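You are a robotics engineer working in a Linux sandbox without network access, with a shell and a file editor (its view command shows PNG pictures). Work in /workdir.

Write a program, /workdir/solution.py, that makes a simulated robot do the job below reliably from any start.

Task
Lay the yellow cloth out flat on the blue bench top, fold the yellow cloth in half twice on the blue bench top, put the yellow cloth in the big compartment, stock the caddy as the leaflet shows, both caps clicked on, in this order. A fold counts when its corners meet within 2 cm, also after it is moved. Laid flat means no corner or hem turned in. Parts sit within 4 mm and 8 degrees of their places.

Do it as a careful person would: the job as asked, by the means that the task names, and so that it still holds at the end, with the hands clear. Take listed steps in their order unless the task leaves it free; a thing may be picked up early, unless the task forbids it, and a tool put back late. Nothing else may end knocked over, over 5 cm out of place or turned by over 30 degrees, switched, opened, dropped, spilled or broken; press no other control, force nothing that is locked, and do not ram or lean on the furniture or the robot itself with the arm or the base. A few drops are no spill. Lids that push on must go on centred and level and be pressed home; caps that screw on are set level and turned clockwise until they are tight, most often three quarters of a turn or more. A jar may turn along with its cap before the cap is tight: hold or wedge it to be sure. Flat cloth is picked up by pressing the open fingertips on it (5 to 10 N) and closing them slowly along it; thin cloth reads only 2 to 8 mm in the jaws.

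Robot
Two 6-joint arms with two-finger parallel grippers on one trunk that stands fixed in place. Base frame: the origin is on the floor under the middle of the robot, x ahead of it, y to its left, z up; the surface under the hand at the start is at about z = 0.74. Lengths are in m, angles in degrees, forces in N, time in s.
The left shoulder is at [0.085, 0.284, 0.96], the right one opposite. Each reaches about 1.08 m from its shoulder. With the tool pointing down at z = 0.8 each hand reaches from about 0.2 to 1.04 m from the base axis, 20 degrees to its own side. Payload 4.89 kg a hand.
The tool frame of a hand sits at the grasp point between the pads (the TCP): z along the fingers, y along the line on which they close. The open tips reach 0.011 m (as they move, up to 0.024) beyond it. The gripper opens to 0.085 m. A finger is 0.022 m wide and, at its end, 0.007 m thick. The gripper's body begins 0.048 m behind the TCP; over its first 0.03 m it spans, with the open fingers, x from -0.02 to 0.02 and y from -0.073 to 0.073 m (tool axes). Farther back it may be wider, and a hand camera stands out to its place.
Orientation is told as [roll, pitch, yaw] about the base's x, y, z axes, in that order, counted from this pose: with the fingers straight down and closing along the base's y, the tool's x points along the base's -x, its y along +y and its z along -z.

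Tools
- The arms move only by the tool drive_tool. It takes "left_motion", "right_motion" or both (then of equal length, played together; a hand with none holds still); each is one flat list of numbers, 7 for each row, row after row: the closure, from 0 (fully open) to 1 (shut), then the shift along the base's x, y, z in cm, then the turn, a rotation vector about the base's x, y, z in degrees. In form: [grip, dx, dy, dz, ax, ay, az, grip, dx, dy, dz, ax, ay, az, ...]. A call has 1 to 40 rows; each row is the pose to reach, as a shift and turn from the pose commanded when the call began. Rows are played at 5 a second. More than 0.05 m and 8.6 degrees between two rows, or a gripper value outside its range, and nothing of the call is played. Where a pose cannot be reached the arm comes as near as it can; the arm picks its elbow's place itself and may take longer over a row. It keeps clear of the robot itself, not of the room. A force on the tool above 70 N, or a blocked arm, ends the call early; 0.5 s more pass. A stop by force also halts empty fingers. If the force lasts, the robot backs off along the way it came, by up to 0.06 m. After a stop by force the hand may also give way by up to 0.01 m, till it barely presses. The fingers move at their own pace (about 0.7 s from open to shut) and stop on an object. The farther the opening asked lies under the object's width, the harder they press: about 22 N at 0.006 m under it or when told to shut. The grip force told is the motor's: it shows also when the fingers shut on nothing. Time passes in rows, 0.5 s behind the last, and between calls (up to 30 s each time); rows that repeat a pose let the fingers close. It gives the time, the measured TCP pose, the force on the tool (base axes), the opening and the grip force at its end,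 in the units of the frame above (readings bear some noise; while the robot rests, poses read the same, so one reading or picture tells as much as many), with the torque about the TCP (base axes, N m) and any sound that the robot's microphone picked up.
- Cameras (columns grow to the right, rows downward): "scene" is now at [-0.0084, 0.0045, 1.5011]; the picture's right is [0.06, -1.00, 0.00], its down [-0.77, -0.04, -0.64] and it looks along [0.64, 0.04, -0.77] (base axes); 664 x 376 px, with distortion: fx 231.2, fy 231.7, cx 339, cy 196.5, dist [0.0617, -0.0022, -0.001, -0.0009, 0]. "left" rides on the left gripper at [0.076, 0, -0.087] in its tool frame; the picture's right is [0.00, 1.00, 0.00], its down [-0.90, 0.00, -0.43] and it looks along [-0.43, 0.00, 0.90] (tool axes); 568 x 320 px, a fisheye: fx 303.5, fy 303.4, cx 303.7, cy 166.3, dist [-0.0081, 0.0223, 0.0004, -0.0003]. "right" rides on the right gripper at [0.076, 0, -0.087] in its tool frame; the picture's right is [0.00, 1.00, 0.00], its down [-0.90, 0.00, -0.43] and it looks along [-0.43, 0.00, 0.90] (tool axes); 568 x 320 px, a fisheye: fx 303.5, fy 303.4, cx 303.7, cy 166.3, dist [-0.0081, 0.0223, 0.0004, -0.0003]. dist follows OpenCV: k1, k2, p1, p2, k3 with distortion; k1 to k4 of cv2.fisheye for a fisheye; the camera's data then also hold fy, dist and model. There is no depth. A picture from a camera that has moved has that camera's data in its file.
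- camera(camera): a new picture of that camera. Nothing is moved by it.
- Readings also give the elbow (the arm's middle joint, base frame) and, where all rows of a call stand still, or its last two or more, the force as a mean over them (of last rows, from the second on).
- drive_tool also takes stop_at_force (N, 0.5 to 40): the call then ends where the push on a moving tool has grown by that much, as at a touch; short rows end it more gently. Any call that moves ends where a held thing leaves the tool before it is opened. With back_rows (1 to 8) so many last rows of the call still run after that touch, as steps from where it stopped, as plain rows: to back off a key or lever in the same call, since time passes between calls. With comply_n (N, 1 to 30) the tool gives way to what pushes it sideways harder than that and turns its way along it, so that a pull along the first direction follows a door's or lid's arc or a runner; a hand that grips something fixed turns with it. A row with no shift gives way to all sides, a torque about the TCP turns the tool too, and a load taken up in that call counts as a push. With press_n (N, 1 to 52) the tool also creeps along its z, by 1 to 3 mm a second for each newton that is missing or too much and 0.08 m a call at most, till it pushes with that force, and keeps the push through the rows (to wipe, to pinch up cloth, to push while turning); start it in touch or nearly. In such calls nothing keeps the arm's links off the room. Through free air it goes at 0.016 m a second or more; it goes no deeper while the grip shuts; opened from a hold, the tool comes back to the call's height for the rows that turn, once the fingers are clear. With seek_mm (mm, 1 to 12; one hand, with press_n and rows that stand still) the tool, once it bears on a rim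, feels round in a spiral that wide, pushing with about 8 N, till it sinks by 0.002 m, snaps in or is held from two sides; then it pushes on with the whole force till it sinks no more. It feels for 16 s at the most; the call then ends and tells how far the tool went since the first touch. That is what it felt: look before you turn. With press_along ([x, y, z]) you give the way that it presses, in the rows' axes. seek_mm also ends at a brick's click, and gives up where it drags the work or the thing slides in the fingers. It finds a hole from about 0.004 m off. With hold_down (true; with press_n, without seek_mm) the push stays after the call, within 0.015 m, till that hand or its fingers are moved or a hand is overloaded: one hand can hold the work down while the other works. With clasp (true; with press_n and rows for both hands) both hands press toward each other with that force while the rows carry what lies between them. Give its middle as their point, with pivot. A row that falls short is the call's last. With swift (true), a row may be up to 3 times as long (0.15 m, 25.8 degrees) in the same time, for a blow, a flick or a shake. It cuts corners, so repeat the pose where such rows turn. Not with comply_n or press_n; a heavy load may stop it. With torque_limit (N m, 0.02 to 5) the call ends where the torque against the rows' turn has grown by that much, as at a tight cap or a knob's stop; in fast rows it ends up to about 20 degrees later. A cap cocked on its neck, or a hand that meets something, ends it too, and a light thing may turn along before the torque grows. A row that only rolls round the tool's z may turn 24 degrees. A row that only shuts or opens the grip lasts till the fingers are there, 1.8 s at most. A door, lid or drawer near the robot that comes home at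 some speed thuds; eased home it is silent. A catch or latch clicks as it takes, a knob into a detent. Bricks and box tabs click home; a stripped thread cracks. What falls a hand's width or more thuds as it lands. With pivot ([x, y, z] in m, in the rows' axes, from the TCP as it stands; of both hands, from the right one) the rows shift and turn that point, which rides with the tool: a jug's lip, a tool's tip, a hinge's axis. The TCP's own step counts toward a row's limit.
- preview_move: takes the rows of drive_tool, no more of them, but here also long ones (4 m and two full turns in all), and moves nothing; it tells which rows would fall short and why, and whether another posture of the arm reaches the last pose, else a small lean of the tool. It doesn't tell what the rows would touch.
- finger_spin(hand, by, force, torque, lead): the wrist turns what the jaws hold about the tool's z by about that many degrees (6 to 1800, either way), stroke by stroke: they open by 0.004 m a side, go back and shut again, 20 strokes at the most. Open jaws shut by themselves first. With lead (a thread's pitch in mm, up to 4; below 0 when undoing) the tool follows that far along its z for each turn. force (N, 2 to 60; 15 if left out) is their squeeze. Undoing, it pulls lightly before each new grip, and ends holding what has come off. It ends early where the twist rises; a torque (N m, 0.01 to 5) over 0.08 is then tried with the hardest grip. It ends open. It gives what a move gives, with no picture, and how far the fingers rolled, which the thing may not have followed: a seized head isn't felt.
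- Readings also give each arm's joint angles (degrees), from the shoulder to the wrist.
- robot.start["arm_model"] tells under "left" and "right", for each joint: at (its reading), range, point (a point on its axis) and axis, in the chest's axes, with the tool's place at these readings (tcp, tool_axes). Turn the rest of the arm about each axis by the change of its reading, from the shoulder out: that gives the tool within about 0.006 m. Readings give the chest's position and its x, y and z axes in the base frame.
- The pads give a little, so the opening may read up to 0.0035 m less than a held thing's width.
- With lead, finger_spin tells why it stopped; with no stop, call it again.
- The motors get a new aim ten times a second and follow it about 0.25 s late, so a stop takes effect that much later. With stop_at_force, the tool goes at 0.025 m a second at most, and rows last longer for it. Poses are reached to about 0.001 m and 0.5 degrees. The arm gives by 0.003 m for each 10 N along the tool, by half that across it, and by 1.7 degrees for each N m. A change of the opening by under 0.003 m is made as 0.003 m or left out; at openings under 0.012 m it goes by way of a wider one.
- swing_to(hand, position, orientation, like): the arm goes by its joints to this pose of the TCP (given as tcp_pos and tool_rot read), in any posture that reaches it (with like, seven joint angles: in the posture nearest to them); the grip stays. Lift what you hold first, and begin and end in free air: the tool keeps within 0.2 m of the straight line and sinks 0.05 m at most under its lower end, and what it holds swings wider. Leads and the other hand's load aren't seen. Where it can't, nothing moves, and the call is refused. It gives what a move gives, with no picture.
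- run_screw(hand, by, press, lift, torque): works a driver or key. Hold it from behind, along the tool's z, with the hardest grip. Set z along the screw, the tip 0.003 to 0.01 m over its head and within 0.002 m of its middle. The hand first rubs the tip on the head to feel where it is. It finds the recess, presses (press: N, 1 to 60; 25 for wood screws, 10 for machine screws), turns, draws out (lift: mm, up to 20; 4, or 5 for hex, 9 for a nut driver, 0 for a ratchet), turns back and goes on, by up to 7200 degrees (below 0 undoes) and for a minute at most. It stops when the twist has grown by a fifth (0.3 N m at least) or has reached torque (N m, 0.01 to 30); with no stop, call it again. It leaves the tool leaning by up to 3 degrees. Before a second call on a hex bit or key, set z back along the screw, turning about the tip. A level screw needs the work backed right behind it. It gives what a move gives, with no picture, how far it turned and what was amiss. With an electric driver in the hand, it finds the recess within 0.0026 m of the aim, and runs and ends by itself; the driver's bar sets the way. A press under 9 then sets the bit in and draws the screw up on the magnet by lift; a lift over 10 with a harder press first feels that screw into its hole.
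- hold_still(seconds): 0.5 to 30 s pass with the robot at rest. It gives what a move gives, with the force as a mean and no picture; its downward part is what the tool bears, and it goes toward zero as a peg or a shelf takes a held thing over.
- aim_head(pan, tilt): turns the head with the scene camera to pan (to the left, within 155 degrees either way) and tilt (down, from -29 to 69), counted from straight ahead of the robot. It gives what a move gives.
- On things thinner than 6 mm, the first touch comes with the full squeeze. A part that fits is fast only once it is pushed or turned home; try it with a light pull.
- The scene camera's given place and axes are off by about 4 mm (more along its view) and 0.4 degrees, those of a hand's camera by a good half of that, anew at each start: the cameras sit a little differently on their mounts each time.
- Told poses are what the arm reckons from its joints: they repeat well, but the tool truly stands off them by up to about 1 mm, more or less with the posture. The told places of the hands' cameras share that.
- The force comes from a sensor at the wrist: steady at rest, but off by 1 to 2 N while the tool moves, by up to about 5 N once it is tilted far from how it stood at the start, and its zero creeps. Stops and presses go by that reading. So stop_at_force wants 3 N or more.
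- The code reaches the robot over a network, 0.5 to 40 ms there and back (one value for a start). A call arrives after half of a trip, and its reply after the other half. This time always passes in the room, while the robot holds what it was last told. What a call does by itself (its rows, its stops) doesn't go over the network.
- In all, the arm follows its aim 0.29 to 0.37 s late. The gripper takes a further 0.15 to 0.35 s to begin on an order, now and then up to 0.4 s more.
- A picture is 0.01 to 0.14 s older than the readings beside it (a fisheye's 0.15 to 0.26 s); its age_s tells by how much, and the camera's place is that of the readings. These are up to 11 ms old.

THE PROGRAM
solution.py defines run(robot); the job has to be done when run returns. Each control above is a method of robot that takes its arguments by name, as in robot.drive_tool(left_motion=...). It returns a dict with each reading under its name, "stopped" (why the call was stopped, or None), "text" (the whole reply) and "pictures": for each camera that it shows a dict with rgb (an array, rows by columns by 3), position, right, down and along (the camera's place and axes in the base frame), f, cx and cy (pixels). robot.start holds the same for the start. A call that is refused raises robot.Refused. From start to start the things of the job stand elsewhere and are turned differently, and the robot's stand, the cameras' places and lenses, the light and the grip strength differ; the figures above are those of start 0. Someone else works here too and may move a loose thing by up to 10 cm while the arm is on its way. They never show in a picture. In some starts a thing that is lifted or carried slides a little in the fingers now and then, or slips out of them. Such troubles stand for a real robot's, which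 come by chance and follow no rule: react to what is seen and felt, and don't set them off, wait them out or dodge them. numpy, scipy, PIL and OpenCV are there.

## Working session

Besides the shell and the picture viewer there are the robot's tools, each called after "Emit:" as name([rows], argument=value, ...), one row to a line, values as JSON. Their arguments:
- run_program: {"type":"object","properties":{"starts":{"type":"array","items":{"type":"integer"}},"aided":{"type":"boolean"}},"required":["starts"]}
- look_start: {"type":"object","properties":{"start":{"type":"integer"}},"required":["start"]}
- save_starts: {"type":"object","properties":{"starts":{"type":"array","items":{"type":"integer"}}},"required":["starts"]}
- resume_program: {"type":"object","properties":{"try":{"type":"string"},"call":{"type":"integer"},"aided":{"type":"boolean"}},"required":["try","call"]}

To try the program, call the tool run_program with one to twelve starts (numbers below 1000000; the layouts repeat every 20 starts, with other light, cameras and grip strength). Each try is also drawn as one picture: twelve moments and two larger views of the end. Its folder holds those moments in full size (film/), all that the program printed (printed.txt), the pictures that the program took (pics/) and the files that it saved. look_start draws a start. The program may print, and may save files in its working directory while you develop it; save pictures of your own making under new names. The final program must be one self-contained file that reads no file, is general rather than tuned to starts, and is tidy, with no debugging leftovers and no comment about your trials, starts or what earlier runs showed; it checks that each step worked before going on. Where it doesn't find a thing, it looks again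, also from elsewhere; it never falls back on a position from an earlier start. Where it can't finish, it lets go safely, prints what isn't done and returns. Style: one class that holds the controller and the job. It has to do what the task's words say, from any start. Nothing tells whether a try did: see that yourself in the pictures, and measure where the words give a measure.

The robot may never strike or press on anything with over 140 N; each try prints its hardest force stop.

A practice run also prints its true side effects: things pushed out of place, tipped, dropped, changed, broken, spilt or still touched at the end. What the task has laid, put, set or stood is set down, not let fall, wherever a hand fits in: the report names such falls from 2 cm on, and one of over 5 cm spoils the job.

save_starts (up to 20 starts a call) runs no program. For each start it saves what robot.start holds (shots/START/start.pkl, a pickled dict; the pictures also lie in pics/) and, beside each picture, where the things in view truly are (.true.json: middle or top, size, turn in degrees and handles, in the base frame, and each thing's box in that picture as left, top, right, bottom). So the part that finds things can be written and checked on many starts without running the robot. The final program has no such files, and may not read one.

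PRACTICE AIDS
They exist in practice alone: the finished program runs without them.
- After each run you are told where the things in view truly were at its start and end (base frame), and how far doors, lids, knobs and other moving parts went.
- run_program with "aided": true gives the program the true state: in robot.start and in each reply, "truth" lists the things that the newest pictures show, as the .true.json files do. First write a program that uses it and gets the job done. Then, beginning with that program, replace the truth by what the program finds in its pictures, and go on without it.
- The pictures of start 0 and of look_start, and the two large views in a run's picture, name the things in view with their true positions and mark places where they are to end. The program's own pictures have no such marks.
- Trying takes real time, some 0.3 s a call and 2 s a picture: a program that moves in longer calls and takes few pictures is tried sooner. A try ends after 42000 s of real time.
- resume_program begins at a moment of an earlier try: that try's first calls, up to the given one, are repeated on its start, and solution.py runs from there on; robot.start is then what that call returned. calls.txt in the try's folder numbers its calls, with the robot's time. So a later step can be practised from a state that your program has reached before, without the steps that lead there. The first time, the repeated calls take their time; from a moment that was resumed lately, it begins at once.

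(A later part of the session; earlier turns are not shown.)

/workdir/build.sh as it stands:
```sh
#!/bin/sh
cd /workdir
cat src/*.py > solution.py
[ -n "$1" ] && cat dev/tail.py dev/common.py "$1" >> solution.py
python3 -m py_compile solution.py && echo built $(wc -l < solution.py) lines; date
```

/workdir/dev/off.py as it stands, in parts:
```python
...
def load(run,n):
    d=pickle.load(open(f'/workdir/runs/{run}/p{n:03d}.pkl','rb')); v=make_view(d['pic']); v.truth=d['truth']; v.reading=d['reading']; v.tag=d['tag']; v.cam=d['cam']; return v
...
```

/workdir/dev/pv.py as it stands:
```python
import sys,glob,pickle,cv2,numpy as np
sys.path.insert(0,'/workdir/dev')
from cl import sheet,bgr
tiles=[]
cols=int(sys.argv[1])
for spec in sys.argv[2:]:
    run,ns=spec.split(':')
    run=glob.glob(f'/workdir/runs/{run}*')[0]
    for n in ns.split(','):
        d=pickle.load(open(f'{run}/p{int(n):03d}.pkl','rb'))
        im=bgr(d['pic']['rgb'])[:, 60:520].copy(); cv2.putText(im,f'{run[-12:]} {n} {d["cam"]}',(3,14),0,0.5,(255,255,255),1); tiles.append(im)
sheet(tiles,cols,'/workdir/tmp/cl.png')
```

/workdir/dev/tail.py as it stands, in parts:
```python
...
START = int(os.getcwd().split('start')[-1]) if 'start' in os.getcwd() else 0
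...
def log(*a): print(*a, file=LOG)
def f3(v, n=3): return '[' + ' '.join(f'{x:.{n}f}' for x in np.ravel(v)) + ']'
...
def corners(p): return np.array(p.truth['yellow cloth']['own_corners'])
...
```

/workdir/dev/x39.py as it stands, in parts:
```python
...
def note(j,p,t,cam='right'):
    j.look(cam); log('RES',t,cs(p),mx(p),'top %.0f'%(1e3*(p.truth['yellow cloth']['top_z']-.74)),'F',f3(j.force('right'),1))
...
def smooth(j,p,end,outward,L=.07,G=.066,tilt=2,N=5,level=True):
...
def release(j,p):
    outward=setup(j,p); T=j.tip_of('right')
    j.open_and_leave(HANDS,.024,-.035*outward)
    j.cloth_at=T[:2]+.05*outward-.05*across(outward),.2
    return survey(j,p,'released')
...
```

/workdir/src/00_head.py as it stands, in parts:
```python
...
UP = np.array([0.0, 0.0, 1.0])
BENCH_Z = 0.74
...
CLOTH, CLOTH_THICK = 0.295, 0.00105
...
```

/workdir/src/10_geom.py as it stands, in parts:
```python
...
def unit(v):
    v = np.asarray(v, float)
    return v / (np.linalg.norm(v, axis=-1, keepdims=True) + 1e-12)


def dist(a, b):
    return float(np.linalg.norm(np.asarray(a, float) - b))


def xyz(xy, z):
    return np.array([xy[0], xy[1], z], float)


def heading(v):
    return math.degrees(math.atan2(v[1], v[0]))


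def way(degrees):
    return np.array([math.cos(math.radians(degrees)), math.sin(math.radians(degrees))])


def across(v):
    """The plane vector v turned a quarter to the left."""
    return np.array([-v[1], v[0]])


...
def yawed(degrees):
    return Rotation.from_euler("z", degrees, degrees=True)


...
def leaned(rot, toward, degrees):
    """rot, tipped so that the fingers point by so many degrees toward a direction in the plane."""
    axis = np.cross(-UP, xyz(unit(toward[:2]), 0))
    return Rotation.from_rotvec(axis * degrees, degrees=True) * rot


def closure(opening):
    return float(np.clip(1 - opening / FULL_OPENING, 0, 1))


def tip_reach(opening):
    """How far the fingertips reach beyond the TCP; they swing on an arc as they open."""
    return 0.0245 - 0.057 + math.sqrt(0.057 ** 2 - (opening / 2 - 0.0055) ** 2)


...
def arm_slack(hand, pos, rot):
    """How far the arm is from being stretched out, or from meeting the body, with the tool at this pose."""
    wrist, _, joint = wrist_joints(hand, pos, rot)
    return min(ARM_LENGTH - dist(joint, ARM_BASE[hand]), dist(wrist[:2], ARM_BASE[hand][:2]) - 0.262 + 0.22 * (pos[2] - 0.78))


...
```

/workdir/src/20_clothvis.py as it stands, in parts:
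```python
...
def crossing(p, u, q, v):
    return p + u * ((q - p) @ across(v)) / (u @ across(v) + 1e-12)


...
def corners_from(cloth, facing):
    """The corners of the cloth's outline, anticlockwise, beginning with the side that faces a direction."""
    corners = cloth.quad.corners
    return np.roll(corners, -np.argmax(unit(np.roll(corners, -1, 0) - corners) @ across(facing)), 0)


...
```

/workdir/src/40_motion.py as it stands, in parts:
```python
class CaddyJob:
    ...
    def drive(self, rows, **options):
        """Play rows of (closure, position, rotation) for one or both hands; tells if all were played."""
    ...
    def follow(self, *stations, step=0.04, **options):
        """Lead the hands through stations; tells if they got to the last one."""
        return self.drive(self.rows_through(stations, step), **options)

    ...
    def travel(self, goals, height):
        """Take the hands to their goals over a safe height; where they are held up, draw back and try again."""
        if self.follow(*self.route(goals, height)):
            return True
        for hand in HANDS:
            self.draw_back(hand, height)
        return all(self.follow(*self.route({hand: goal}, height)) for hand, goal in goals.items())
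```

Emit:
resume_program(try="070_start211", call=272, aided=true)

```text
start 211: the program ran to its end; ended at 680 s after 24 calls; force stops 0; side effects: none; picture: runs/076_start211/film.png
truly, at the start (base frame, m): yellow cloth middle [0.639, -0.174, 0.759], its own corners [[0.544, -0.226, 0.741], [0.643, -0.189, 0.741], [0.718, -0.05, 0.741], [0.657, -0.254, 0.741]], 28% lying open; blue bench top top [0.73, 0.22, 0.74], turned -90.0 degrees; big compartment top [0.604, 0.211, 0.748], turned -94.0 degrees; cleaning caddy middle [0.599, 0.152, 0.756], turned -94.0 degrees; spray bottle middle [0.395, 0.265, 0.794], turned -80.0 degrees; dust puffer middle [0.418, 0.192, 0.8], turned -90.0 degrees; gel pot middle [0.419, 0.017, 0.766], turned -169.0 degrees; key brush middle [0.413, 0.13, 0.785], turned -49.0 degrees; swab tube middle [0.361, 0.049, 0.779], turned -46.0 degrees; spray cap middle [0.361, 0.199, 0.752], turned 162.0 degrees; swab tube cap middle [0.361, -0.003, 0.748], turned -14.0 degrees; stock tray middle [0.418, 0.15, 0.746], turned -90.0 degrees; caddy leaflet middle [0.85, 0.16, 0.873], turned -84.0 degrees
truly, at the end (base frame, m): yellow cloth middle [0.398, -0.381, 0.744], its own corners [[0.345, -0.466, 0.75], [0.347, -0.466, 0.748], [0.348, -0.469, 0.741], [0.354, -0.453, 0.762]], 27% lying open; blue bench top top [0.73, 0.22, 0.74], turned -90.0 degrees; big compartment top [0.604, 0.211, 0.748], turned -94.0 degrees; cleaning caddy middle [0.599, 0.152, 0.756], turned -94.0 degrees; spray bottle middle [0.395, 0.265, 0.794], turned -80.0 degrees; dust puffer middle [0.418, 0.192, 0.8], turned -90.0 degrees; gel pot middle [0.419, 0.017, 0.766], turned -169.0 degrees; key brush middle [0.413, 0.13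, 0.785], turned -49.0 degrees; swab tube middle [0.361, 0.049, 0.779], turned -46.0 degrees; spray cap middle [0.361, 0.199, 0.752], turned 162.0 degrees; swab tube cap middle [0.361, -0.003, 0.748], turned -14.0 degrees; stock tray middle [0.418, 0.15, 0.746], turned -90.0 degrees
```

```bash
cd /workdir; for d in runs/076*; do echo $d; cut -c1-200 $d/log.txt | tail -n +7; done;  python dev/pv.py 3 076:10,12,16,18,22,24
```

```text
runs/076_start211
RES survey released [150 146 147 150] [350 -451 14][352 -451 12][352 -455 1][365 -431 20]  max 33
#7 t648.4 smooth R[0.3717 -0.4032 0.8086][-1 0 -27] F[0.0 -0.3 0.4] T[0.05 0.00 -0.01] g14.8/0 
#8 t650.2 smooth R[0.3720 -0.4025 0.7715][-1 0 -27] F[0.2 -0.4 0.1] T[0.05 0.01 -0.01] g14.8/0 
#9 t656.1 smooth R[0.3571 -0.4325 0.7549][-0 0 -27] F[0.1 1.7 6.8] T[0.29 -0.15 -0.01] g83.2/3 
#10 camera right note<smooth
RES stroked [348 -458 11][350 -458 9][351 -461 1][357 -447 25]  max 28 top 25 F [0.1 1.7 6.8]
#11 t657.6 smooth R[0.3563 -0.4332 0.8037][-1 0 -27] F[0.2 -0.2 -0.5] T[0.04 0.05 -0.03] g82.0/0 
#12 camera right note<smooth
RES smoothed d -117 tilt 1 N 8 [348 -459 11][350 -459 9][351 -462 1][356 -448 25]  max 28 top 25 F [0.2 -0.2 -0.5]
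#13 t659.9 smooth R[0.3695 -0.4240 0.8092][-0 0 -27] F[-0.4 -0.2 0.5] T[0.03 -0.06 0.01] g14.4/0 
#14 t661.5 smooth R[0.3695 -0.4241 0.7719][-0 0 -27] F[0.2 -0.3 0.4] T[0.04 0.01 0.00] g14.4/0 
#15 t666.4 smooth R[0.3584 -0.4470 0.7597][0 0 -27] F[1.1 1.4 6.7] T[0.26 -0.14 -0.03] g67.2/3 
#16 camera right note<smooth
RES stroked [345 -466 11][347 -465 9][348 -469 1][354 -454 24]  max 28 top 24 F [1.1 1.4 6.7]
#17 t667.9 smooth R[0.3580 -0.4475 0.8077][-0 0 -27] F[-0.4 -0.2 -0.4] T[0.02 -0.06 -0.01] g66.4/0 
#18 camera right note<smooth
RES smoothed d -117 tilt 0 N 8 [344 -466 11][347 -466 9][348 -469 1][352 -455 24]  max 27 top 24 F [-0.4 -0.2 -0.4]
#19 t669.8 pressat R[0.3511 -0.4613 0.8041][-1 0 -27] F[-0.1 -0.4 0.5] T[0.06 -0.02 -0.01] g0.0/22 
#20 t671.5 pressat R[0.3512 -0.4618 0.7709][-1 0 -27] F[0.0 -0.4 0.5] T[0.05 -0.01 -0.01] g0.0/22 
#21 t678.1 pressat R[0.3515 -0.4618 0.7669][-0 0 -27] F[0.2 0.4 6.0] T[0.06 -0.04 -0.03] g0.0/22 
#22 camera right note<pressat
RES pressing [345 -467 2][347 -467 1][348 -469 0][349 -453 8]  max 18 top 14 F [0.2 0.4 6.0]
#23 t679.6 pressat R[0.3510 -0.4618 0.8147][-1 0 -27] F[-0.3 -0.2 0.0] T[0.03 -0.05 -0.02] g0.0/22 
#24 camera right note<pressat
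RES pressed 8 30 [345 -466 10][347 -466 8][348 -469 1][354 -453 22]  max 27 top 22 F [-0.3 -0.2 0.0]
wall 302
```

```bash
cd /workdir && cat dev/x35.py | head -30; cat > dev/e32.py <<'E'
import glob,re,pickle,numpy as np,sys
def C(f):
    d=pickle.load(open(f,'rb')); t=d['truth'].get('yellow cloth')
    return (np.array(t['own_corners'])-[0,0,.74])*1e3 if t else None, d['tag'], d['truth'].get('blue bench top',{}).get('top',[0])[0]*1e3-390
for run in sorted(glob.glob('/workdir/runs/06[245]_*')):
    L=open(run+'/log.txt').read().split('\n'); last=None; ev=[]
    for l in L:
        m=re.match(r'#(\d+) camera',l)
        if m: last=int(m[1]); 
        if m and 'fold_again' in l and ev and ev[-1][0]!='arc': ev.append(('arc',last))
        if l.startswith('  > survey_cloth'): ev.append(('sv',last))
        if l.startswith('  > fold_once'): ev.append(('f1',last))
        if l.startswith('  > fold_again'): ev.append(('f2',last))
    k=[i for i,e in enumerate(ev) if e[0]=='f2']
    if not k: continue
    k=k[0]; k1=[i for i,e in enumerate(ev[:k]) if e[0]=='f1'][-1]
    flat=[e for e in ev[:k1] if e[0]=='sv'][-1][1]; half=[e for e in ev[:k] if e[0]=='sv'][-1][1]; q=[e for e in ev[k:] if e[0]=='sv'][0][1]
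    F,_,edge=C(f'{run}/p{flat:03d}.pkl'); H=C(f'{run}/p{half:03d}.pkl')[0]; Q=C(f'{run}/p{q:03d}.pkl')[0]
    left=np.argsort(-H[:,1])[:2]; top=left[np.argmax(F[left,0])]; third=left[np.argmin(F[left,0])]
    right=np.argsort(H[:,1])[:2]; bot=right[np.argmax(F[right,0])]; sec=right[np.argmin(F[right,0])]
    o=[bot,sec,third,top]
    f=lambda v:'['+' '.join('%3.0f'%x for x in v)+']'
    print(run[-12:],'flat z',f(F[o,2]),'half z',f(H[o,2]),'over',f(edge-H[[third,top],0]),'top-third',f(H[top]-H[third]),'Q z',f(Q[o,2]),'top-bot',f(Q[top]-Q[bot]),'max %.0f'%np.linalg.norm(Q[:,None]-Q,axis=-1).max())
E
python dev/e32.py
```

```text
def exp(j, p):
    p.show=False; watch(j,p); watch2(j,p,False)
    spym(j,'plan_scoop',lambda r:'RES '+('None' if r is None else f3(r[0]*1000,0)+' lean %d '%r[1])+cs(p)); spym(j,'take_by_fold',lambda r:'RES %.1f '%(j.gap('left')*1e3)+cs(p))
    wo=j.work_on
    def work(c,step,*a):
        r=wo(c,step,*a); log('RES',r is not None,cs(p),mx(p)); return r
    j.work_on=work; sk=j.stock
    def stock(n):
        r=sk(n); log('RES',r,st(p,n)); return r
    j.stock=stock; lf=j.lay_flat
    def lay():
        r=lf(); log('RES flat' if r else 'RES notflat',spread(p)); return r
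    j.lay_flat=lay; ch=j.choose_hold
    def hold(*a):
        if time.time()-p.t0>5000: raise SystemError('too long')
        return ch(*a)
    j.choose_hold=hold
    j.run()
062_start122 flat z [  1   1   1   1] half z [  4   6  -9 -10] over [ 36  35] top-third [  1  -3  -1] Q z [  1   3   8  10] top-bot [  4   8   9] max 13
062_start123 flat z [  2  14  13   1] half z [  6  16   1 -10] over [ 37  35] top-third [  2  -1 -11] Q z [  4   8  11  11] top-bot [  5   2   7] max 11
062_start124 flat z [  3   1   1   4] half z [  1   2 -11 -10] over [ 31  26] top-third [  5   8   1] Q z [  1   1   9  11] top-bot [  9  -4  10] max 14
062_start132 flat z [  1   1   1   1] half z [  5   5 -11 -15] over [ 32  33] top-third [ -1   8  -4] Q z [  3   3  10  13] top-bot [  2   4  10] max 14
062_start133 flat z [  4   2   1   9] half z [  6   9 -15 -17] over [ 31  28] top-third [  3   7  -2] Q z [  3   4  14  16] top-bot [  5   0  13] max 15
062_start134 flat z [  5   1   8   1] half z [  1   3  -2  -8] over [ 39  36] top-third [  3   0  -6] Q z [  1   3   5  12] top-bot [ -1   7  11] max 13
062_start135 flat z [  2   1   7   8] half z [  1   3  -5 -17] over [ 36  26] top-third [ 10  -2 -12] Q z [  1   2   2  13] top-bot [  2   7  12] max 14
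062_start136 flat z [  1  13   1   1] half z [ 10  15  -4  -5] over [ 40  38] top-third [  2  -5  -1] Q z [  8  11  12  21] top-bot [ -3  12  13] max 18
062_start137 flat z [  1   1   1   3] half z [  1   3 -12 -16] over [ 36  34] top-third [  2   6  -4] Q z [  1   2   5  11] top-bot [  0  -6  10] max 12
062_start139 flat z [  8   1   1   1] half z [  1   4  -5  -7] over [ 36  37] top-third [ -1  -1  -2] Q z [  1   4   9  10] top-bot [  0   0   9] max 9
062_start141 flat z [  2   4  12   1] half z [  3   6   3  -5] over [ 36  33] top-third [  3  -2  -8] Q z [  1   2   9  12] top-bot [ -1   8  11] max 14
064_start160 flat z [  1   1   4   1] half z [  2   4  -2  -4] over [ 39  36] top-third [  3  -1  -2] Q z [  1   3  10   9] top-bot [  6   0   8] max 14
064_start161 flat z [  2   8   2   5] half z [  6  14 -15 -20] over [ 29  32] top-third [ -3   5  -5] Q z [  1   7  10  11] top-bot [  1   0  10] max 10
064_start165 flat z [  4   2   4   2] half z [  1  13  -7  -9] over [ 33  35] top-third [ -2  -2  -2] Q z [  1   4  10  14] top-bot [  0  12  13] max 18
064_start166 flat z [  4   1   2   1] half z [  1   4  -5  -7] over [ 36  36] top-third [  0   0  -2] Q z [  1   2  11  11] top-bot [ -1   7  10] max 12
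064_start167 flat z [  1   1   6   1] half z [  4   4   6   0] over [ 36  36] top-third [  0   6  -6] Q z [  1   2   7  11] top-bot [  3  -2  10] max 11
064_start168 flat z [  6   9   1   1] half z [  2  13  -5  -6] over [ 38  37] top-third [  1   0  -1] Q z [  1   3   7   8] top-bot [ -3  -7   7] max 17
064_start169 flat z [  1   8   4   7] half z [  1  10  -8 -18] over [ 37  33] top-third [  4   7 -10] Q z [  1   4   8  13] top-bot [ -3 -16  12] max 21
064_start170 flat z [  1   5   1  11] half z [  6   7  -6 -18] over [ 39  34] top-third [  5   2 -12] Q z [  2   3  15  18] top-bot [  2   2  16] max 16
064_start171 flat z [ 12  11   1   9] half z [  4  10  -9 -22] over [ 19  30] top-third [-11  11 -13] Q z [  4  11  11  21] top-bot [ 11  -3  17] max 29
064_start178 flat z [  1   1   1   1] half z [  5   2  -4  -7] over [ 29  32] top-third [ -3  -3  -3] Q z [  5   1   3   5] top-bot [-29  12   0] max 31
064_start179 flat z [  1   3   1   7] half z [  2   5 -12 -19] over [ 33  31] top-third [  2   3  -7] Q z [  2   5   9  14] top-bot [  3  -5  12] max 13
065_start181 flat z [ 13   1   3   1] half z [  1   5  -5  -5] over [ 36  37] top-third [ -1  -3   0] Q z [  1   2  12  11] top-bot [  6   2  10] max 21
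065_start182 flat z [  5   3   1   6] half z [  2  10  -3 -13] over [ 39  31] top-third [  8   0 -10] Q z [  1   6   8  13] top-bot [ -2   7  12] max 14
065_start183 flat z [  1   2   1   3] half z [  6   6 -10 -16] over [ 36  35] top-third [  1   4  -6] Q z [  4   4  14  17] top-bot [  8  -9  13] max 18
065_start184 flat z [  4   1   1   1] half z [  1   3 -19 -23] over [ 28  28] top-third [  0   3  -4] Q z [  1   3   8   8] top-bot [  3  -8   7] max 11
065_start187 flat z [  1   1   1   1] half z [  5   6  -9 -18] over [ 25  31] top-third [ -6   7  -9] Q z [  3   4  17  20] top-bot [ -1   4  17] max 18
065_start188 flat z [  2   9   3   7] half z [  1  11 -16 -20] over [ 33  29] top-third [  4   7  -4] Q z [  1   8  14  15] top-bot [ -2   1  14] max 14
065_start189 flat z [ 12   4   1   2] half z [  1   6  -2 -13] over [ 37  34] top-third [  3  14 -11] Q z [  1   6   6  12] top-bot [ 10  -2  11] max 19
065_start191 flat z [ 11   8   4   1] half z [  2   8 -14 -18] over [ 33  31] top-third [  2   3  -4] Q z [  2   7  11  12] top-bot [ -5   6  10] max 13
065_start192 flat z [  1   1  16   3] half z [  3   4   6 -14] over [ 34  35] top-third [ -1   7 -20] Q z [  1   2   4  12] top-bot [ -3   1  11] max 18
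065_start194 flat z [  1   2  13   2] half z [  3   7  -7 -22] over [ 37  29] top-third [  8   9 -15] Q z [  1   3   3  11] top-bot [  1   0  10] max 10
065_start195 flat z [  5   1   7   1] half z [  1   4  12   9] over [ 39  23] top-third [ 16   1  -3] Q z [  1   3   4   7] top-bot [ 14  15   6] max 22
065_start197 flat z [ 10   7   1   6] half z [  1  16 -13 -18] over [ 35  34] top-third [  1   4  -5] Q z [  1  11  12  17] top-bot [  9  -7  16] max 20
```

```bash
cd /workdir && python - <<'E'
s=open('dev/x39.py').read()
s=s[:s.index('def exp')]+'''
def uncurl(j,p,corner,rho=0,over=.028,drop=.016,slit=.007,aside=.008,pitch=20,N=6,g0=.04):
    edge=j.bench_edge; top=BENCH_Z+4*CLOTH_THICK
    def pose(pin,d,gap,dr,up=0):
        rot=leaned(yawed(heading(d)+90),-across(d),pitch)
        lean=leaned(yawed(0),-d,math.degrees(math.asin(dr/gap)))
        dip=.011*abs(rot.apply([1,0,0])[2])
        return closure(gap),xyz(pin,top+dip+up)+lean.apply(xyz(d*gap/2,0)+tip_reach(gap)*rot.apply(UP)),lean*rot
    d0,d1=way(180-rho),way(180)
    back=over-slit-.003+g0
    pin0=corner-back*d0-aside*across(d0); pin1=np.array([edge-over+back,corner[1]+aside])
    st=lambda r:{'right':(r[1],r[2],r[0])}
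    j.travel(st(pose(pin0,d0,g0,0,.04)),.85)
    j.follow(st(pose(pin0,d0,g0,0,.003)),step=.008)
    n=2+int(dist(pin0,pin1)/.004)
    rows=[pose(pin0,d0,g0,0,.003)]*3+[pose(pin0+s*(pin1-pin0),way(180-rho*(1-s)),g0,0,.003) for s in np.linspace(0,1,n)]
    rows+=[pose(pin1,d1,g0,drop*s,.003) for s in (.25,.5,.75,1,1)]
    j.drive({'right':rows},press_n=N,press_along=[0,0,-1]); note(j,p,'bent')
    dz=j.pos['right'][2]-rows[-1][1][2]; log('dz',dz)
    outer=pin1[0]-math.sqrt(g0**2-drop**2)
    rows=[pose(np.array([outer+math.sqrt(g**2-drop**2),pin1[1]]),d1,g,drop,.003+dz) for g in np.arange(g0,g0+over+.006,.0033)]
    j.drive({'right':rows+rows[-1:]},press_n=N,press_along=[0,0,-1]); note(j,p,'drawn')
    j.follow({'right':(j.pos['right']+.06*UP,)},step=.015); note(j,p,f'uncurled rho {rho} drop {drop} slit {slit}')
def exp(j,p):
    c=release(j,p); j.bench_edge={211:.34,201:.29}[START]
    far_left,near_left,near_right,far_right=corners_from(c,way(90))
    right,near=unit(near_right-near_left),unit(near_right-far_right)
    d=unit(right+.8*near)
    smooth(j,p,near_right,d,L=.06,G=.082,tilt=1,N=8,level=False)
    uncurl(j,p,corners(p)[2,:2])
'''
open('dev/x41.py','w').write(s)
E
grep -h "RES edge\|feel_edge" runs/065*/log.txt | grep RES | tr '\n' ' '; ./build.sh dev/x41.py
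```

```text
  > feel_edge -> RES edge -10.1   > feel_edge -> RES edge -10.1   > feel_edge -> RES edge -9.5   > feel_edge -> RES edge -10.9   > feel_edge -> RES edge -10.2   > feel_edge -> RES edge -9.8   > feel_edge -> RES edge -10.0   > feel_edge -> RES edge -9.6   > feel_edge -> RES edge -10.8   > feel_edge -> RES edge -10.8   > feel_edge -> RES edge -10.1   > feel_edge -> RES edge -9.5 built 2061 lines
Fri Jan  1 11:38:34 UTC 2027
```

Emit:
resume_program(try="070_start211", call=272, aided=true)

```text
start 211: the program ran to its end; ended at 666 s after 17 calls; force stops 0; side effects: care cloth is still touched; picture: runs/077_start211/film.png
truly, at the start (base frame, m): yellow cloth middle [0.639, -0.174, 0.759], its own corners [[0.544, -0.226, 0.741], [0.643, -0.189, 0.741], [0.718, -0.05, 0.741], [0.657, -0.254, 0.741]], 28% lying open; blue bench top top [0.73, 0.22, 0.74], turned -90.0 degrees; big compartment top [0.604, 0.211, 0.748], turned -94.0 degrees; cleaning caddy middle [0.599, 0.152, 0.756], turned -94.0 degrees; spray bottle middle [0.395, 0.265, 0.794], turned -80.0 degrees; dust puffer middle [0.418, 0.192, 0.8], turned -90.0 degrees; gel pot middle [0.419, 0.017, 0.766], turned -169.0 degrees; key brush middle [0.413, 0.13, 0.785], turned -49.0 degrees; swab tube middle [0.361, 0.049, 0.779], turned -46.0 degrees; spray cap middle [0.361, 0.199, 0.752], turned 162.0 degrees; swab tube cap middle [0.361, -0.003, 0.748], turned -14.0 degrees; stock tray middle [0.418, 0.15, 0.746], turned -90.0 degrees; caddy leaflet middle [0.85, 0.16, 0.873], turned -84.0 degrees
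truly, at the end (base frame, m): yellow cloth middle [0.384, -0.381, 0.744], its own corners [[0.317, -0.456, 0.743], [0.319, -0.455, 0.741], [0.32, -0.458, 0.74], [0.322, -0.445, 0.755]], 26% lying open; blue bench top top [0.73, 0.22, 0.74], turned -90.0 degrees; big compartment top [0.604, 0.211, 0.748], turned -94.0 degrees; cleaning caddy middle [0.599, 0.152, 0.756], turned -94.0 degrees; spray bottle middle [0.395, 0.265, 0.794], turned -80.0 degrees; dust puffer middle [0.418, 0.192, 0.8], turned -90.0 degrees; gel pot middle [0.419, 0.017, 0.766], turned -169.0 degrees; key brush middle [0.413, 0.13, 0.785], turned -49.0 degrees; swab tube middle [0.361, 0.049, 0.779], turned -46.0 degrees; spray cap middle [0.361, 0.199, 0.752], turned 162.0 degrees; swab tube cap middle [0.361, -0.003, 0.748], turned -14.0 degrees; stock tray middle [0.418, 0.15, 0.746], turned -90.0 degrees
Refused: row 1 steps farther than a row can; nothing moved
```

```bash
cd /workdir; for d in runs/077*; do echo $d; cut -c1-200 $d/log.txt | tail -n +14; done;  python dev/pv.py 4 077:12,16,18,20
```

```text
runs/077_start211
#12 camera right note<smooth
RES smoothed d -117 tilt 1 N 8 [348 -456 11][350 -455 9][351 -459 1][356 -446 24]  max 27 top 24 F [-0.2 -0.4 0.1]
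#13 t660.7 uncurl R[0.3883 -0.4594 0.8099][-1 20 -90] F[-0.3 -0.8 -0.2] T[0.11 -0.06 -0.02] g40.0/0 
#14 t662.4 uncurl R[0.3887 -0.4586 0.7723][0 20 -90] F[0.5 -0.8 0.0] T[0.12 0.05 0.02] g40.0/0 
#15 t666.2 uncurl R[0.3440 -0.4584 0.7631][10 20 -87] F[-2.0 -0.2 1.3] T[0.08 -0.06 -0.05] g43.6/4  right hand out of reach, approached as far as the arm can: row 16 (row 16: the arm would meet the ro
#16 camera right note<uncurl
RES bent [317 -456 3][319 -455 1][320 -458 0][321 -445 15]  max 20 top 15 F [-2.0 -0.2 1.3]
dz 0.0006522886262824157
Traceback (most recent call last):
  File "solution.py", line 1930, in run
    try: exp(job, p)
         ~~~^^^^^^^^
  File "solution.py", line 2061, in exp
    uncurl(j,p,corners(p)[2,:2])
    ~~~~~~^^^^^^^^^^^^^^^^^^^^^^
  File "solution.py", line 2053, in uncurl
    j.drive({'right':rows+rows[-1:]},press_n=N,press_along=[0,0,-1]); note(j,p,'drawn')
    ~~~~~~~^^^^^^^^^^^^^^^^^^^^^^^^^^^^^^^^^^^^^^^^^^^^^^^^^^^^^^^^^
  File "solution.py", line 916, in drive
    self.reading = self.robot.drive_tool(**motions, **options)
                   ~~~~~~~~~~~~~~~~~~~~~^^^^^^^^^^^^^^^^^^^^^^
  File "solution.py", line 1907, in call
    rep = getattr(s.r, name)(**kw); s.n += 1; s.keep(rep)
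Refused: row 1 steps farther than a row can; nothing moved

wall 191Traceback (most recent call last):
  File "/workdir/dev/pv.py", line 10, in <module>
    d=pickle.load(open(f'{run}/p{int(n):03d}.pkl','rb'))
                  ~~~~^^^^^^^^^^^^^^^^^^^^^^^^^^^^^^^^^
FileNotFoundError: [Errno 2] No such file or directory: '/workdir/runs/077_start211/p018.pkl'
```

View /workdir/tmp/cl.png

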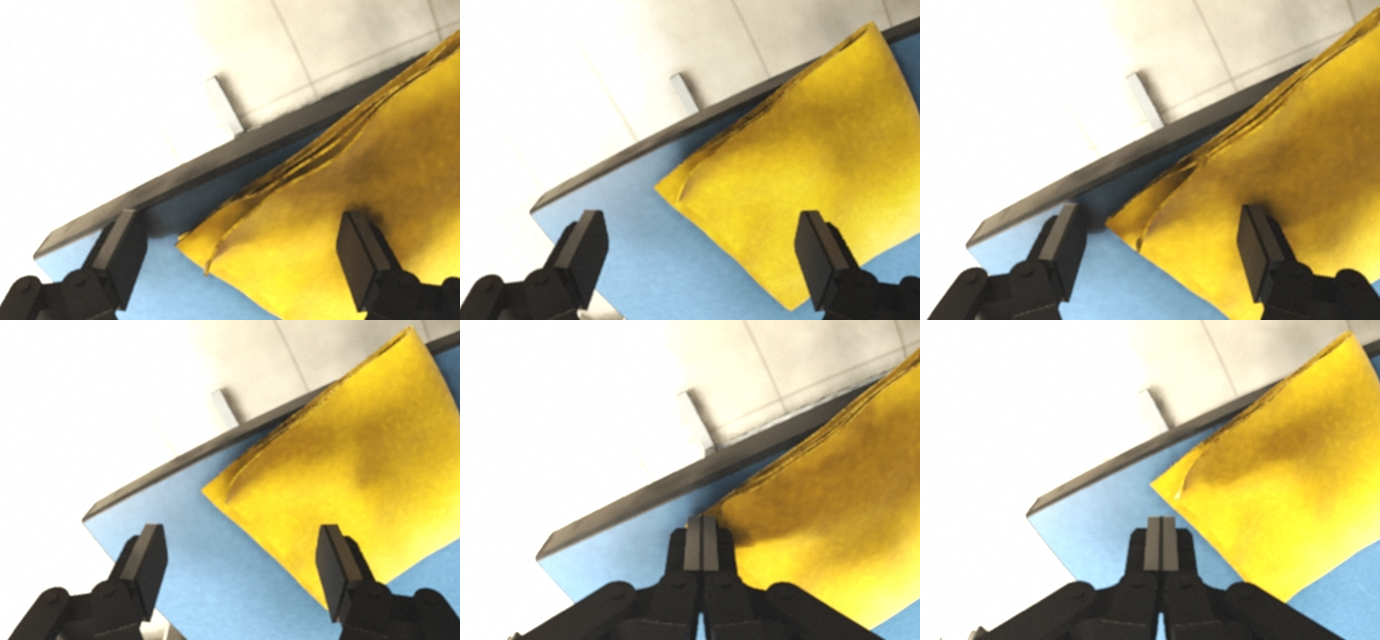

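```bash
cd /workdir && python - <<'E'
s=open('dev/x39.py').read()
s=s[:s.index('def exp')]+'''
def uncurl(j,p,corner,head=225,over=.026,drop=.016,slit=.007,pitch=25,N=6,g0=.036,g1=.078):
    edge=j.bench_edge; top=BENCH_Z+4*CLOTH_THICK; d=way(head)
    def pose(pin,gap,dr,up=0):
        rot=leaned(leaned(yawed(head+90),-across(d),pitch),-d,math.degrees(math.asin(dr/gap)))
        return closure(gap),xyz(pin,top+up)-rot.apply([.011,gap/2,-tip_reach(gap)]),rot
    def pin_for(gap,y): return np.array([edge-slit-d[0]*math.sqrt(gap**2-drop**2),y])
    tip=np.array([edge-over,corner[1]])
    pin1=crossing(tip+.002*across(d),d,pin_for(g0,0),way(90)); pin0=pin1+corner-tip
    st=lambda r:{'right':(r[1],r[2],r[0])}
    j.travel(st(pose(pin0,g0,0,.04)),.85)
    j.follow(st(pose(pin0,g0,0,.003)),step=.008)
    n=2+int(dist(pin0,pin1)/.004)
    rows=[pose(pin0,g0,0,.003)]*3+[pose(pin0+s*(pin1-pin0),g0,0,.003) for s in np.linspace(0,1,n)]
    rows+=[pose(pin1,g0,drop*s,.003) for s in (.25,.5,.75,1,1)]
    log('slack',f3([arm_slack('right',r[1],r[2])*1e3 for r in rows[::3]],0))
    j.drive({'right':rows},press_n=N,press_along=[0,0,-1]); note(j,p,'bent')
    dz=j.pos['right'][2]-rows[-1][1][2]; log('dz',dz)
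    rows=[pose(pin_for(g,pin1[1]),g,drop,.003+dz) for g in np.arange(g0,g1,.0033)]
    j.drive({'right':rows+rows[-1:]},press_n=N,press_along=[0,0,-1]); note(j,p,'drawn')
    j.follow({'right':(j.pos['right']+.06*UP,)},step=.015); note(j,p,f'uncurled drop {drop} slit {slit}')
def exp(j,p):
    c=release(j,p); j.bench_edge={211:.33,201:.28}[START]
    far_left,near_left,near_right,far_right=corners_from(c,way(90))
    right,near=unit(near_right-near_left),unit(near_right-far_right)
    d=unit(right+.8*near)
    smooth(j,p,near_right,d,L=.06,G=.082,tilt=1,N=8,level=False)
    uncurl(j,p,corners(p)[2,:2])
'''
open('dev/x41.py','w').write(s)
E
./build.sh dev/x41.py
```

```text
built 2059 lines
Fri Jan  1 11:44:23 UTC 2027
```

Emit:
resume_program(try="070_start211", call=272, aided=true)

```text
start 211: the program ran to its end; ended at 672 s after 20 calls; force stops 0; side effects: none; picture: runs/078_start211/film.png
truly, at the start (base frame, m): yellow cloth middle [0.639, -0.174, 0.759], its own corners [[0.544, -0.226, 0.741], [0.643, -0.189, 0.741], [0.718, -0.05, 0.741], [0.657, -0.254, 0.741]], 28% lying open; blue bench top top [0.73, 0.22, 0.74], turned -90.0 degrees; big compartment top [0.604, 0.211, 0.748], turned -94.0 degrees; cleaning caddy middle [0.599, 0.152, 0.756], turned -94.0 degrees; spray bottle middle [0.395, 0.265, 0.794], turned -80.0 degrees; dust puffer middle [0.418, 0.192, 0.8], turned -90.0 degrees; gel pot middle [0.419, 0.017, 0.766], turned -169.0 degrees; key brush middle [0.413, 0.13, 0.785], turned -49.0 degrees; swab tube middle [0.361, 0.049, 0.779], turned -46.0 degrees; spray cap middle [0.361, 0.199, 0.752], turned 162.0 degrees; swab tube cap middle [0.361, -0.003, 0.748], turned -14.0 degrees; stock tray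 middle [0.418, 0.15, 0.746], turned -90.0 degrees; caddy leaflet middle [0.85, 0.16, 0.873], turned -84.0 degrees
truly, at the end (base frame, m): yellow cloth middle [0.376, -0.372, 0.743], its own corners [[0.335, -0.464, 0.749], [0.336, -0.462, 0.747], [0.337, -0.465, 0.741], [0.336, -0.455, 0.761]], 26% lying open; blue bench top top [0.73, 0.22, 0.74], turned -90.0 degrees; big compartment top [0.604, 0.211, 0.748], turned -94.0 degrees; cleaning caddy middle [0.599, 0.152, 0.756], turned -94.0 degrees; spray bottle middle [0.395, 0.265, 0.794], turned -80.0 degrees; dust puffer middle [0.418, 0.192, 0.8], turned -90.0 degrees; gel pot middle [0.419, 0.017, 0.766], turned -169.0 degrees; key brush middle [0.413, 0.13, 0.785], turned -49.0 degrees; swab tube middle [0.361, 0.049, 0.779], turned -46.0 degrees; spray cap middle [0.361, 0.199, 0.752], turned 162.0 degrees; swab tube cap middle [0.361, -0.003, 0.748], turned -14.0 degrees; stock tray middle [0.418, 0.15, 0.746], turned -90.0 degrees
```

```bash
cd /workdir; for d in runs/078*; do echo $d; cut -c1-200 $d/log.txt | tail -n +14; done;  python dev/pv.py 4 078:12,16,18,20
```

```text
runs/078_start211
#12 camera right note<smooth
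RES smoothed d -117 tilt 1 N 8 [347 -458 11][349 -457 9][351 -460 1][355 -447 24]  max 27 top 24 F [-0.1 -0.3 0.0]
#13 t660.2 uncurl R[0.3794 -0.4339 0.8106][-1 25 -45] F[-0.1 -0.8 0.0] T[0.11 -0.02 0.00] g36.0/0 
#14 t661.8 uncurl R[0.3795 -0.4341 0.7732][-1 25 -45] F[-0.4 -0.8 -0.1] T[0.09 -0.06 0.01] g36.0/0 
slack [138 138 126 115 104 92 57]
#15 t666.7 uncurl R[0.3260 -0.4407 0.7589][28 22 -33] F[-0.2 -0.9 0.1] T[0.15 -0.08 -0.02] g36.0/0 
#16 camera right note<uncurl
RES bent [321 -451 -26][322 -450 -27][329 -452 -28][309 -445 -19]  max 23 top 16 F [-0.2 -0.9 0.1]
dz -0.0032289162145918704
#17 t670.2 uncurl R[0.3436 -0.4465 0.7514][14 24 -39] F[-2.1 -0.6 5.7] T[0.28 -0.26 0.04] g76.8/2 
#18 camera right note<uncurl
RES drawn [336 -464 9][337 -462 7][337 -464 1][339 -454 22]  max 23 top 22 F [-2.1 -0.6 5.7]
#19 t671.7 uncurl R[0.3434 -0.4465 0.8096][13 24 -39] F[-0.2 -1.1 -1.0] T[0.20 -0.02 -0.01] g76.0/0 
#20 camera right note<uncurl
RES uncurled drop 0.016 slit 0.007 [335 -464 9][336 -462 7][337 -465 1][336 -455 21]  max 22 top 21 F [-0.2 -1.1 -1.0]
wall 245
```

View /workdir/tmp/cl.png

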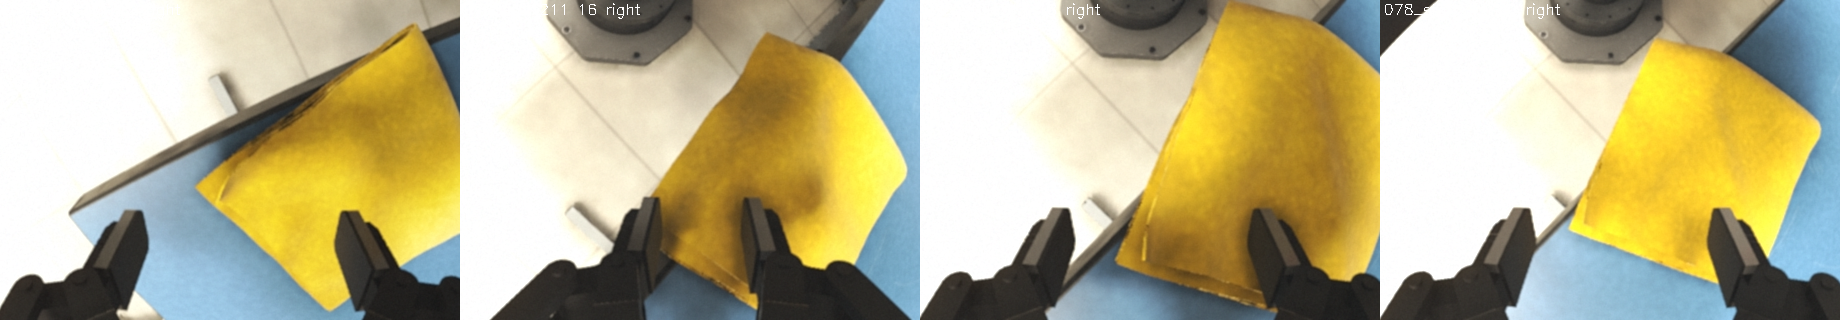

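```bash
cd /workdir && cat >> dev/e32.py <<'E'
    def P(l): return np.array([x.split() for x in re.findall(r'\[([^\]]*)\]',l)],float)
    sc=[l for l in L if l.startswith('RES scoop')]; hm=[l for l in L if l.startswith('RES hem')]
    i=L.index(sc[0]); hl=[l for l in L[i:] if l.startswith('RES held')][0]; X=P(hl)
    print('   @',run[-3:],'half',f([edge-10-H[top,0],H[top,2],H[top,1]-P(hm[0])[0,1]]),'third',f([edge-10-H[third,0],H[third,2],H[third,1]-P(hm[0])[0,1]]),'gap',sc[0].split()[4],'held',hl.split()[2:4],'top-tip',f(X[top]-X[5]),'third-tip',f(X[third]-X[5]),'Q',f(Q[top]-Q[bot]),f(Q[third]-Q[bot]))
E
python dev/e32.py | grep @
```

```text
   @ 122 half [ 25 -10  -9] third [ 26  -9  -6] gap 2.3 held ['2.3', '2.3'] top-tip [ -3 -14  17] third-tip [ -4 -19  21] Q [  4   8   9] [  3   0   7]
   @ 123 half [ 25 -10  -7] third [ 27   1  -6] gap 2.5 held ['3.6', '2.5'] top-tip [ -3 -18  24] third-tip [ -1 -19  24] Q [  5   2   7] [  7  -5   7]
   @ 124 half [ 16 -10   0] third [ 21 -11  -8] gap 2.4 held ['2.0', '2.4'] top-tip [  8 -18  24] third-tip [ -1 -15  18] Q [  9  -4  10] [ -2  -1   8]
   @ 132 half [ 23 -15  -6] third [ 22 -11 -14] gap 2.8 held ['2.4', '2.8'] top-tip [ -1 -17  22] third-tip [ -4 -13  15] Q [  2   4  10] [  1   8   7]
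   @ 133 half [ 18 -17  -3] third [ 21 -15 -10] gap 2.4 held ['2.4', '2.4'] top-tip [  1 -17  24] third-tip [ -5 -16  19] Q [  5   0  13] [  2  -1  11]
   @ 134 half [ 26  -8  -5] third [ 29  -2  -5] gap 2.8 held ['2.5', '2.8'] top-tip [ -3 -16  20] third-tip [ -6 -18  21] Q [ -1   7  11] [  1  -1   4]
   @ 135 half [ 16 -17  -6] third [ 26  -5  -4] gap 2.8 held ['2.4', '2.4'] top-tip [  4 -15  21] third-tip [  3 -19  25] Q [  2   7  12] [  3  -2   1]
   @ 136 half [ 28  -5 -10] third [ 30  -4  -5] gap 2.2 held ['2.2', '2.2'] top-tip [ -6 -13  15] third-tip [ -6 -20  22] Q [ -3  12  13] [ -1  -2   4]
   @ 137 half [ 24 -16  -3] third [ 26 -12  -9] gap 2.4 held ['2.0', '2.4'] top-tip [  0 -20  25] third-tip [ -5 -18  20] Q [  0  -6  10] [ -3  -5   4]
   @ 139 half [ 27  -7  -1] third [ 26  -5   0] gap 2.7 held ['2.3', '2.3'] top-tip [  0 -20  26] third-tip [ -1 -20  25] Q [  0   0   9] [  0  -4   8]
   @ 141 half [ 23  -5  -7] third [ 26   3  -5] gap 2.8 held ['2.8', '2.4'] top-tip [ -1 -14  20] third-tip [ -3 -19  25] Q [ -1   8  11] [  2  -3   8]
   @ 160 half [ 26  -4  -3] third [ 29  -2  -2] gap 2.4 held ['2.7', '2.4'] top-tip [ -1 -17  23] third-tip [ -2 -20  25] Q [  6   0   8] [  7  -7   9]
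   @ 161 half [ 22 -20  -3] third [ 19 -15  -8] gap 2.3 held ['2.3', '2.3'] top-tip [  0 -17  25] third-tip [ -3 -16  20] Q [  1   0  10] [ -1  -1   9]
   @ 165 half [ 25  -9 -14] third [ 23  -7 -12] gap 2.4 held ['2.4', '2.4'] top-tip [ -4 -13  17] third-tip [ -3 -16  19] Q [  0  12  13] [  1   6   9]
   @ 166 half [ 26  -7  -8] third [ 26  -5  -8] gap 2.9 held ['2.9', '2.9'] top-tip [ -3 -16  20] third-tip [ -3 -17  20] Q [ -1   7  10] [  0   2  10]
   @ 167 half [ 26   0  -1] third [ 26   6  -7] gap 2.7 held ['2.4', '2.4'] top-tip [  7 -21  28] third-tip [  2 -18  23] Q [  3  -2  10] [  0  -2   6]
   @ 168 half [ 27  -6  -2] third [ 28  -5  -2] gap 2.3 held ['2.3', '2.3'] top-tip [  2 -21  27] third-tip [  2 -21  26] Q [ -3  -7   7] [ -2 -11   6]
   @ 169 half [ 23 -18  -1] third [ 27  -8  -8] gap 2.7 held ['1.9', '2.7'] top-tip [  1 -20  27] third-tip [ -1 -19  23] Q [ -3 -16  12] [ -8 -18   7]
   @ 170 half [ 24 -18  -7] third [ 29  -6  -9] gap 2.2 held ['2.2', '2.2'] top-tip [ -1 -17  23] third-tip [ -5 -17  21] Q [  2   2  16] [  0   1  13]
   @ 171 half [ 20 -22  -5] third [  9  -9 -16] gap 3.2 held ['2.8', '3.2'] top-tip [  1 -18  24] third-tip [ 13  -4   9] Q [ 11  -3  17] [ 25  13   7]
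   @ 178 half [ 22  -7  -9] third [ 19  -4  -6] gap 2.3 held ['2.9', '2.3'] top-tip [  4 -15  21] third-tip [  6 -16  22] Q [-29  12   0] [-25   4  -2]
   @ 179 half [ 21 -19  -4] third [ 23 -12  -7] gap 2.2 held ['2.2', '2.2'] top-tip [  3 -19  27] third-tip [ -1 -18  23] Q [  3  -5  12] [ -1  -6   7]
   @ 181 half [ 27  -5  -8] third [ 26  -5  -5] gap 2.5 held ['2.5', '2.5'] top-tip [ -3 -13  16] third-tip [  1 -18  23] Q [  6   2  10] [  8  -7  11]
   @ 182 half [ 21 -13  -6] third [ 29  -3  -6] gap 2.3 held ['2.3', '2.3'] top-tip [  2 -16  22] third-tip [ -3 -19  23] Q [ -2   7  12] [ -3  -1   7]
   @ 183 half [ 25 -16  -3] third [ 26 -10  -7] gap 2.5 held ['2.5', '2.5'] top-tip [ -1 -20  26] third-tip [ -3 -19  23] Q [  8  -9  13] [  3  -8  10]
   @ 184 half [ 18 -23  -3] third [ 18 -19  -6] gap 2.8 held ['2.4', '2.4'] top-tip [  0 -19  24] third-tip [ -5 -18  21] Q [  3  -8   7] [ -1  -7   7]
   @ 187 half [ 21 -18  -6] third [ 15  -9 -13] gap 2.6 held ['2.3', '2.6'] top-tip [  0 -15  20] third-tip [ -2  -8  10] Q [ -1   4  17] [  3   8  14]
   @ 188 half [ 19 -20  -2] third [ 23 -16  -9] gap 2.8 held ['2.5', '2.5'] top-tip [  0 -18  25] third-tip [ -5 -17  21] Q [ -2   1  14] [ -3   0  13]
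   @ 189 half [ 24 -13  -5] third [ 27  -2 -19] gap 2.8 held ['2.0', '2.4'] top-tip [ -1 -18  23] third-tip [ -5 -14  16] Q [ 10  -2  11] [  1  -1   5]
   @ 191 half [ 21 -18  -7] third [ 23 -14 -10] gap 2.4 held ['2.4', '2.4'] top-tip [  0 -16  21] third-tip [ -6 -18  21] Q [ -5   6  10] [ -7   3   9]
   @ 192 half [ 25 -14  -3] third [ 24   6 -10] gap 2.4 held ['2.4', '2.4'] top-tip [ -1 -19  24] third-tip [  6 -10  12] Q [ -3   1  11] [ 10  11   3]
   @ 194 half [ 19 -22  -5] third [ 27  -7 -14] gap 2.3 held ['2.3', '2.3'] top-tip [ -2 -14  19] third-tip [ -4 -17  20] Q [  1   0  10] [  0  -5   2]
   @ 195 half [ 13   9  -6] third [ 29  12  -7] gap 2.7 held ['2.4', '2.4'] top-tip [ 15  -8  14] third-tip [  8 -19  25] Q [ 14  15   6] [  6  -5   3]
   @ 197 half [ 24 -18  -1] third [ 25 -13  -5] gap 2.8 held ['2.8', '2.8'] top-tip [  1 -22  28] third-tip [ -4 -20  24] Q [  9  -7  16] [  4  -7  11]
```

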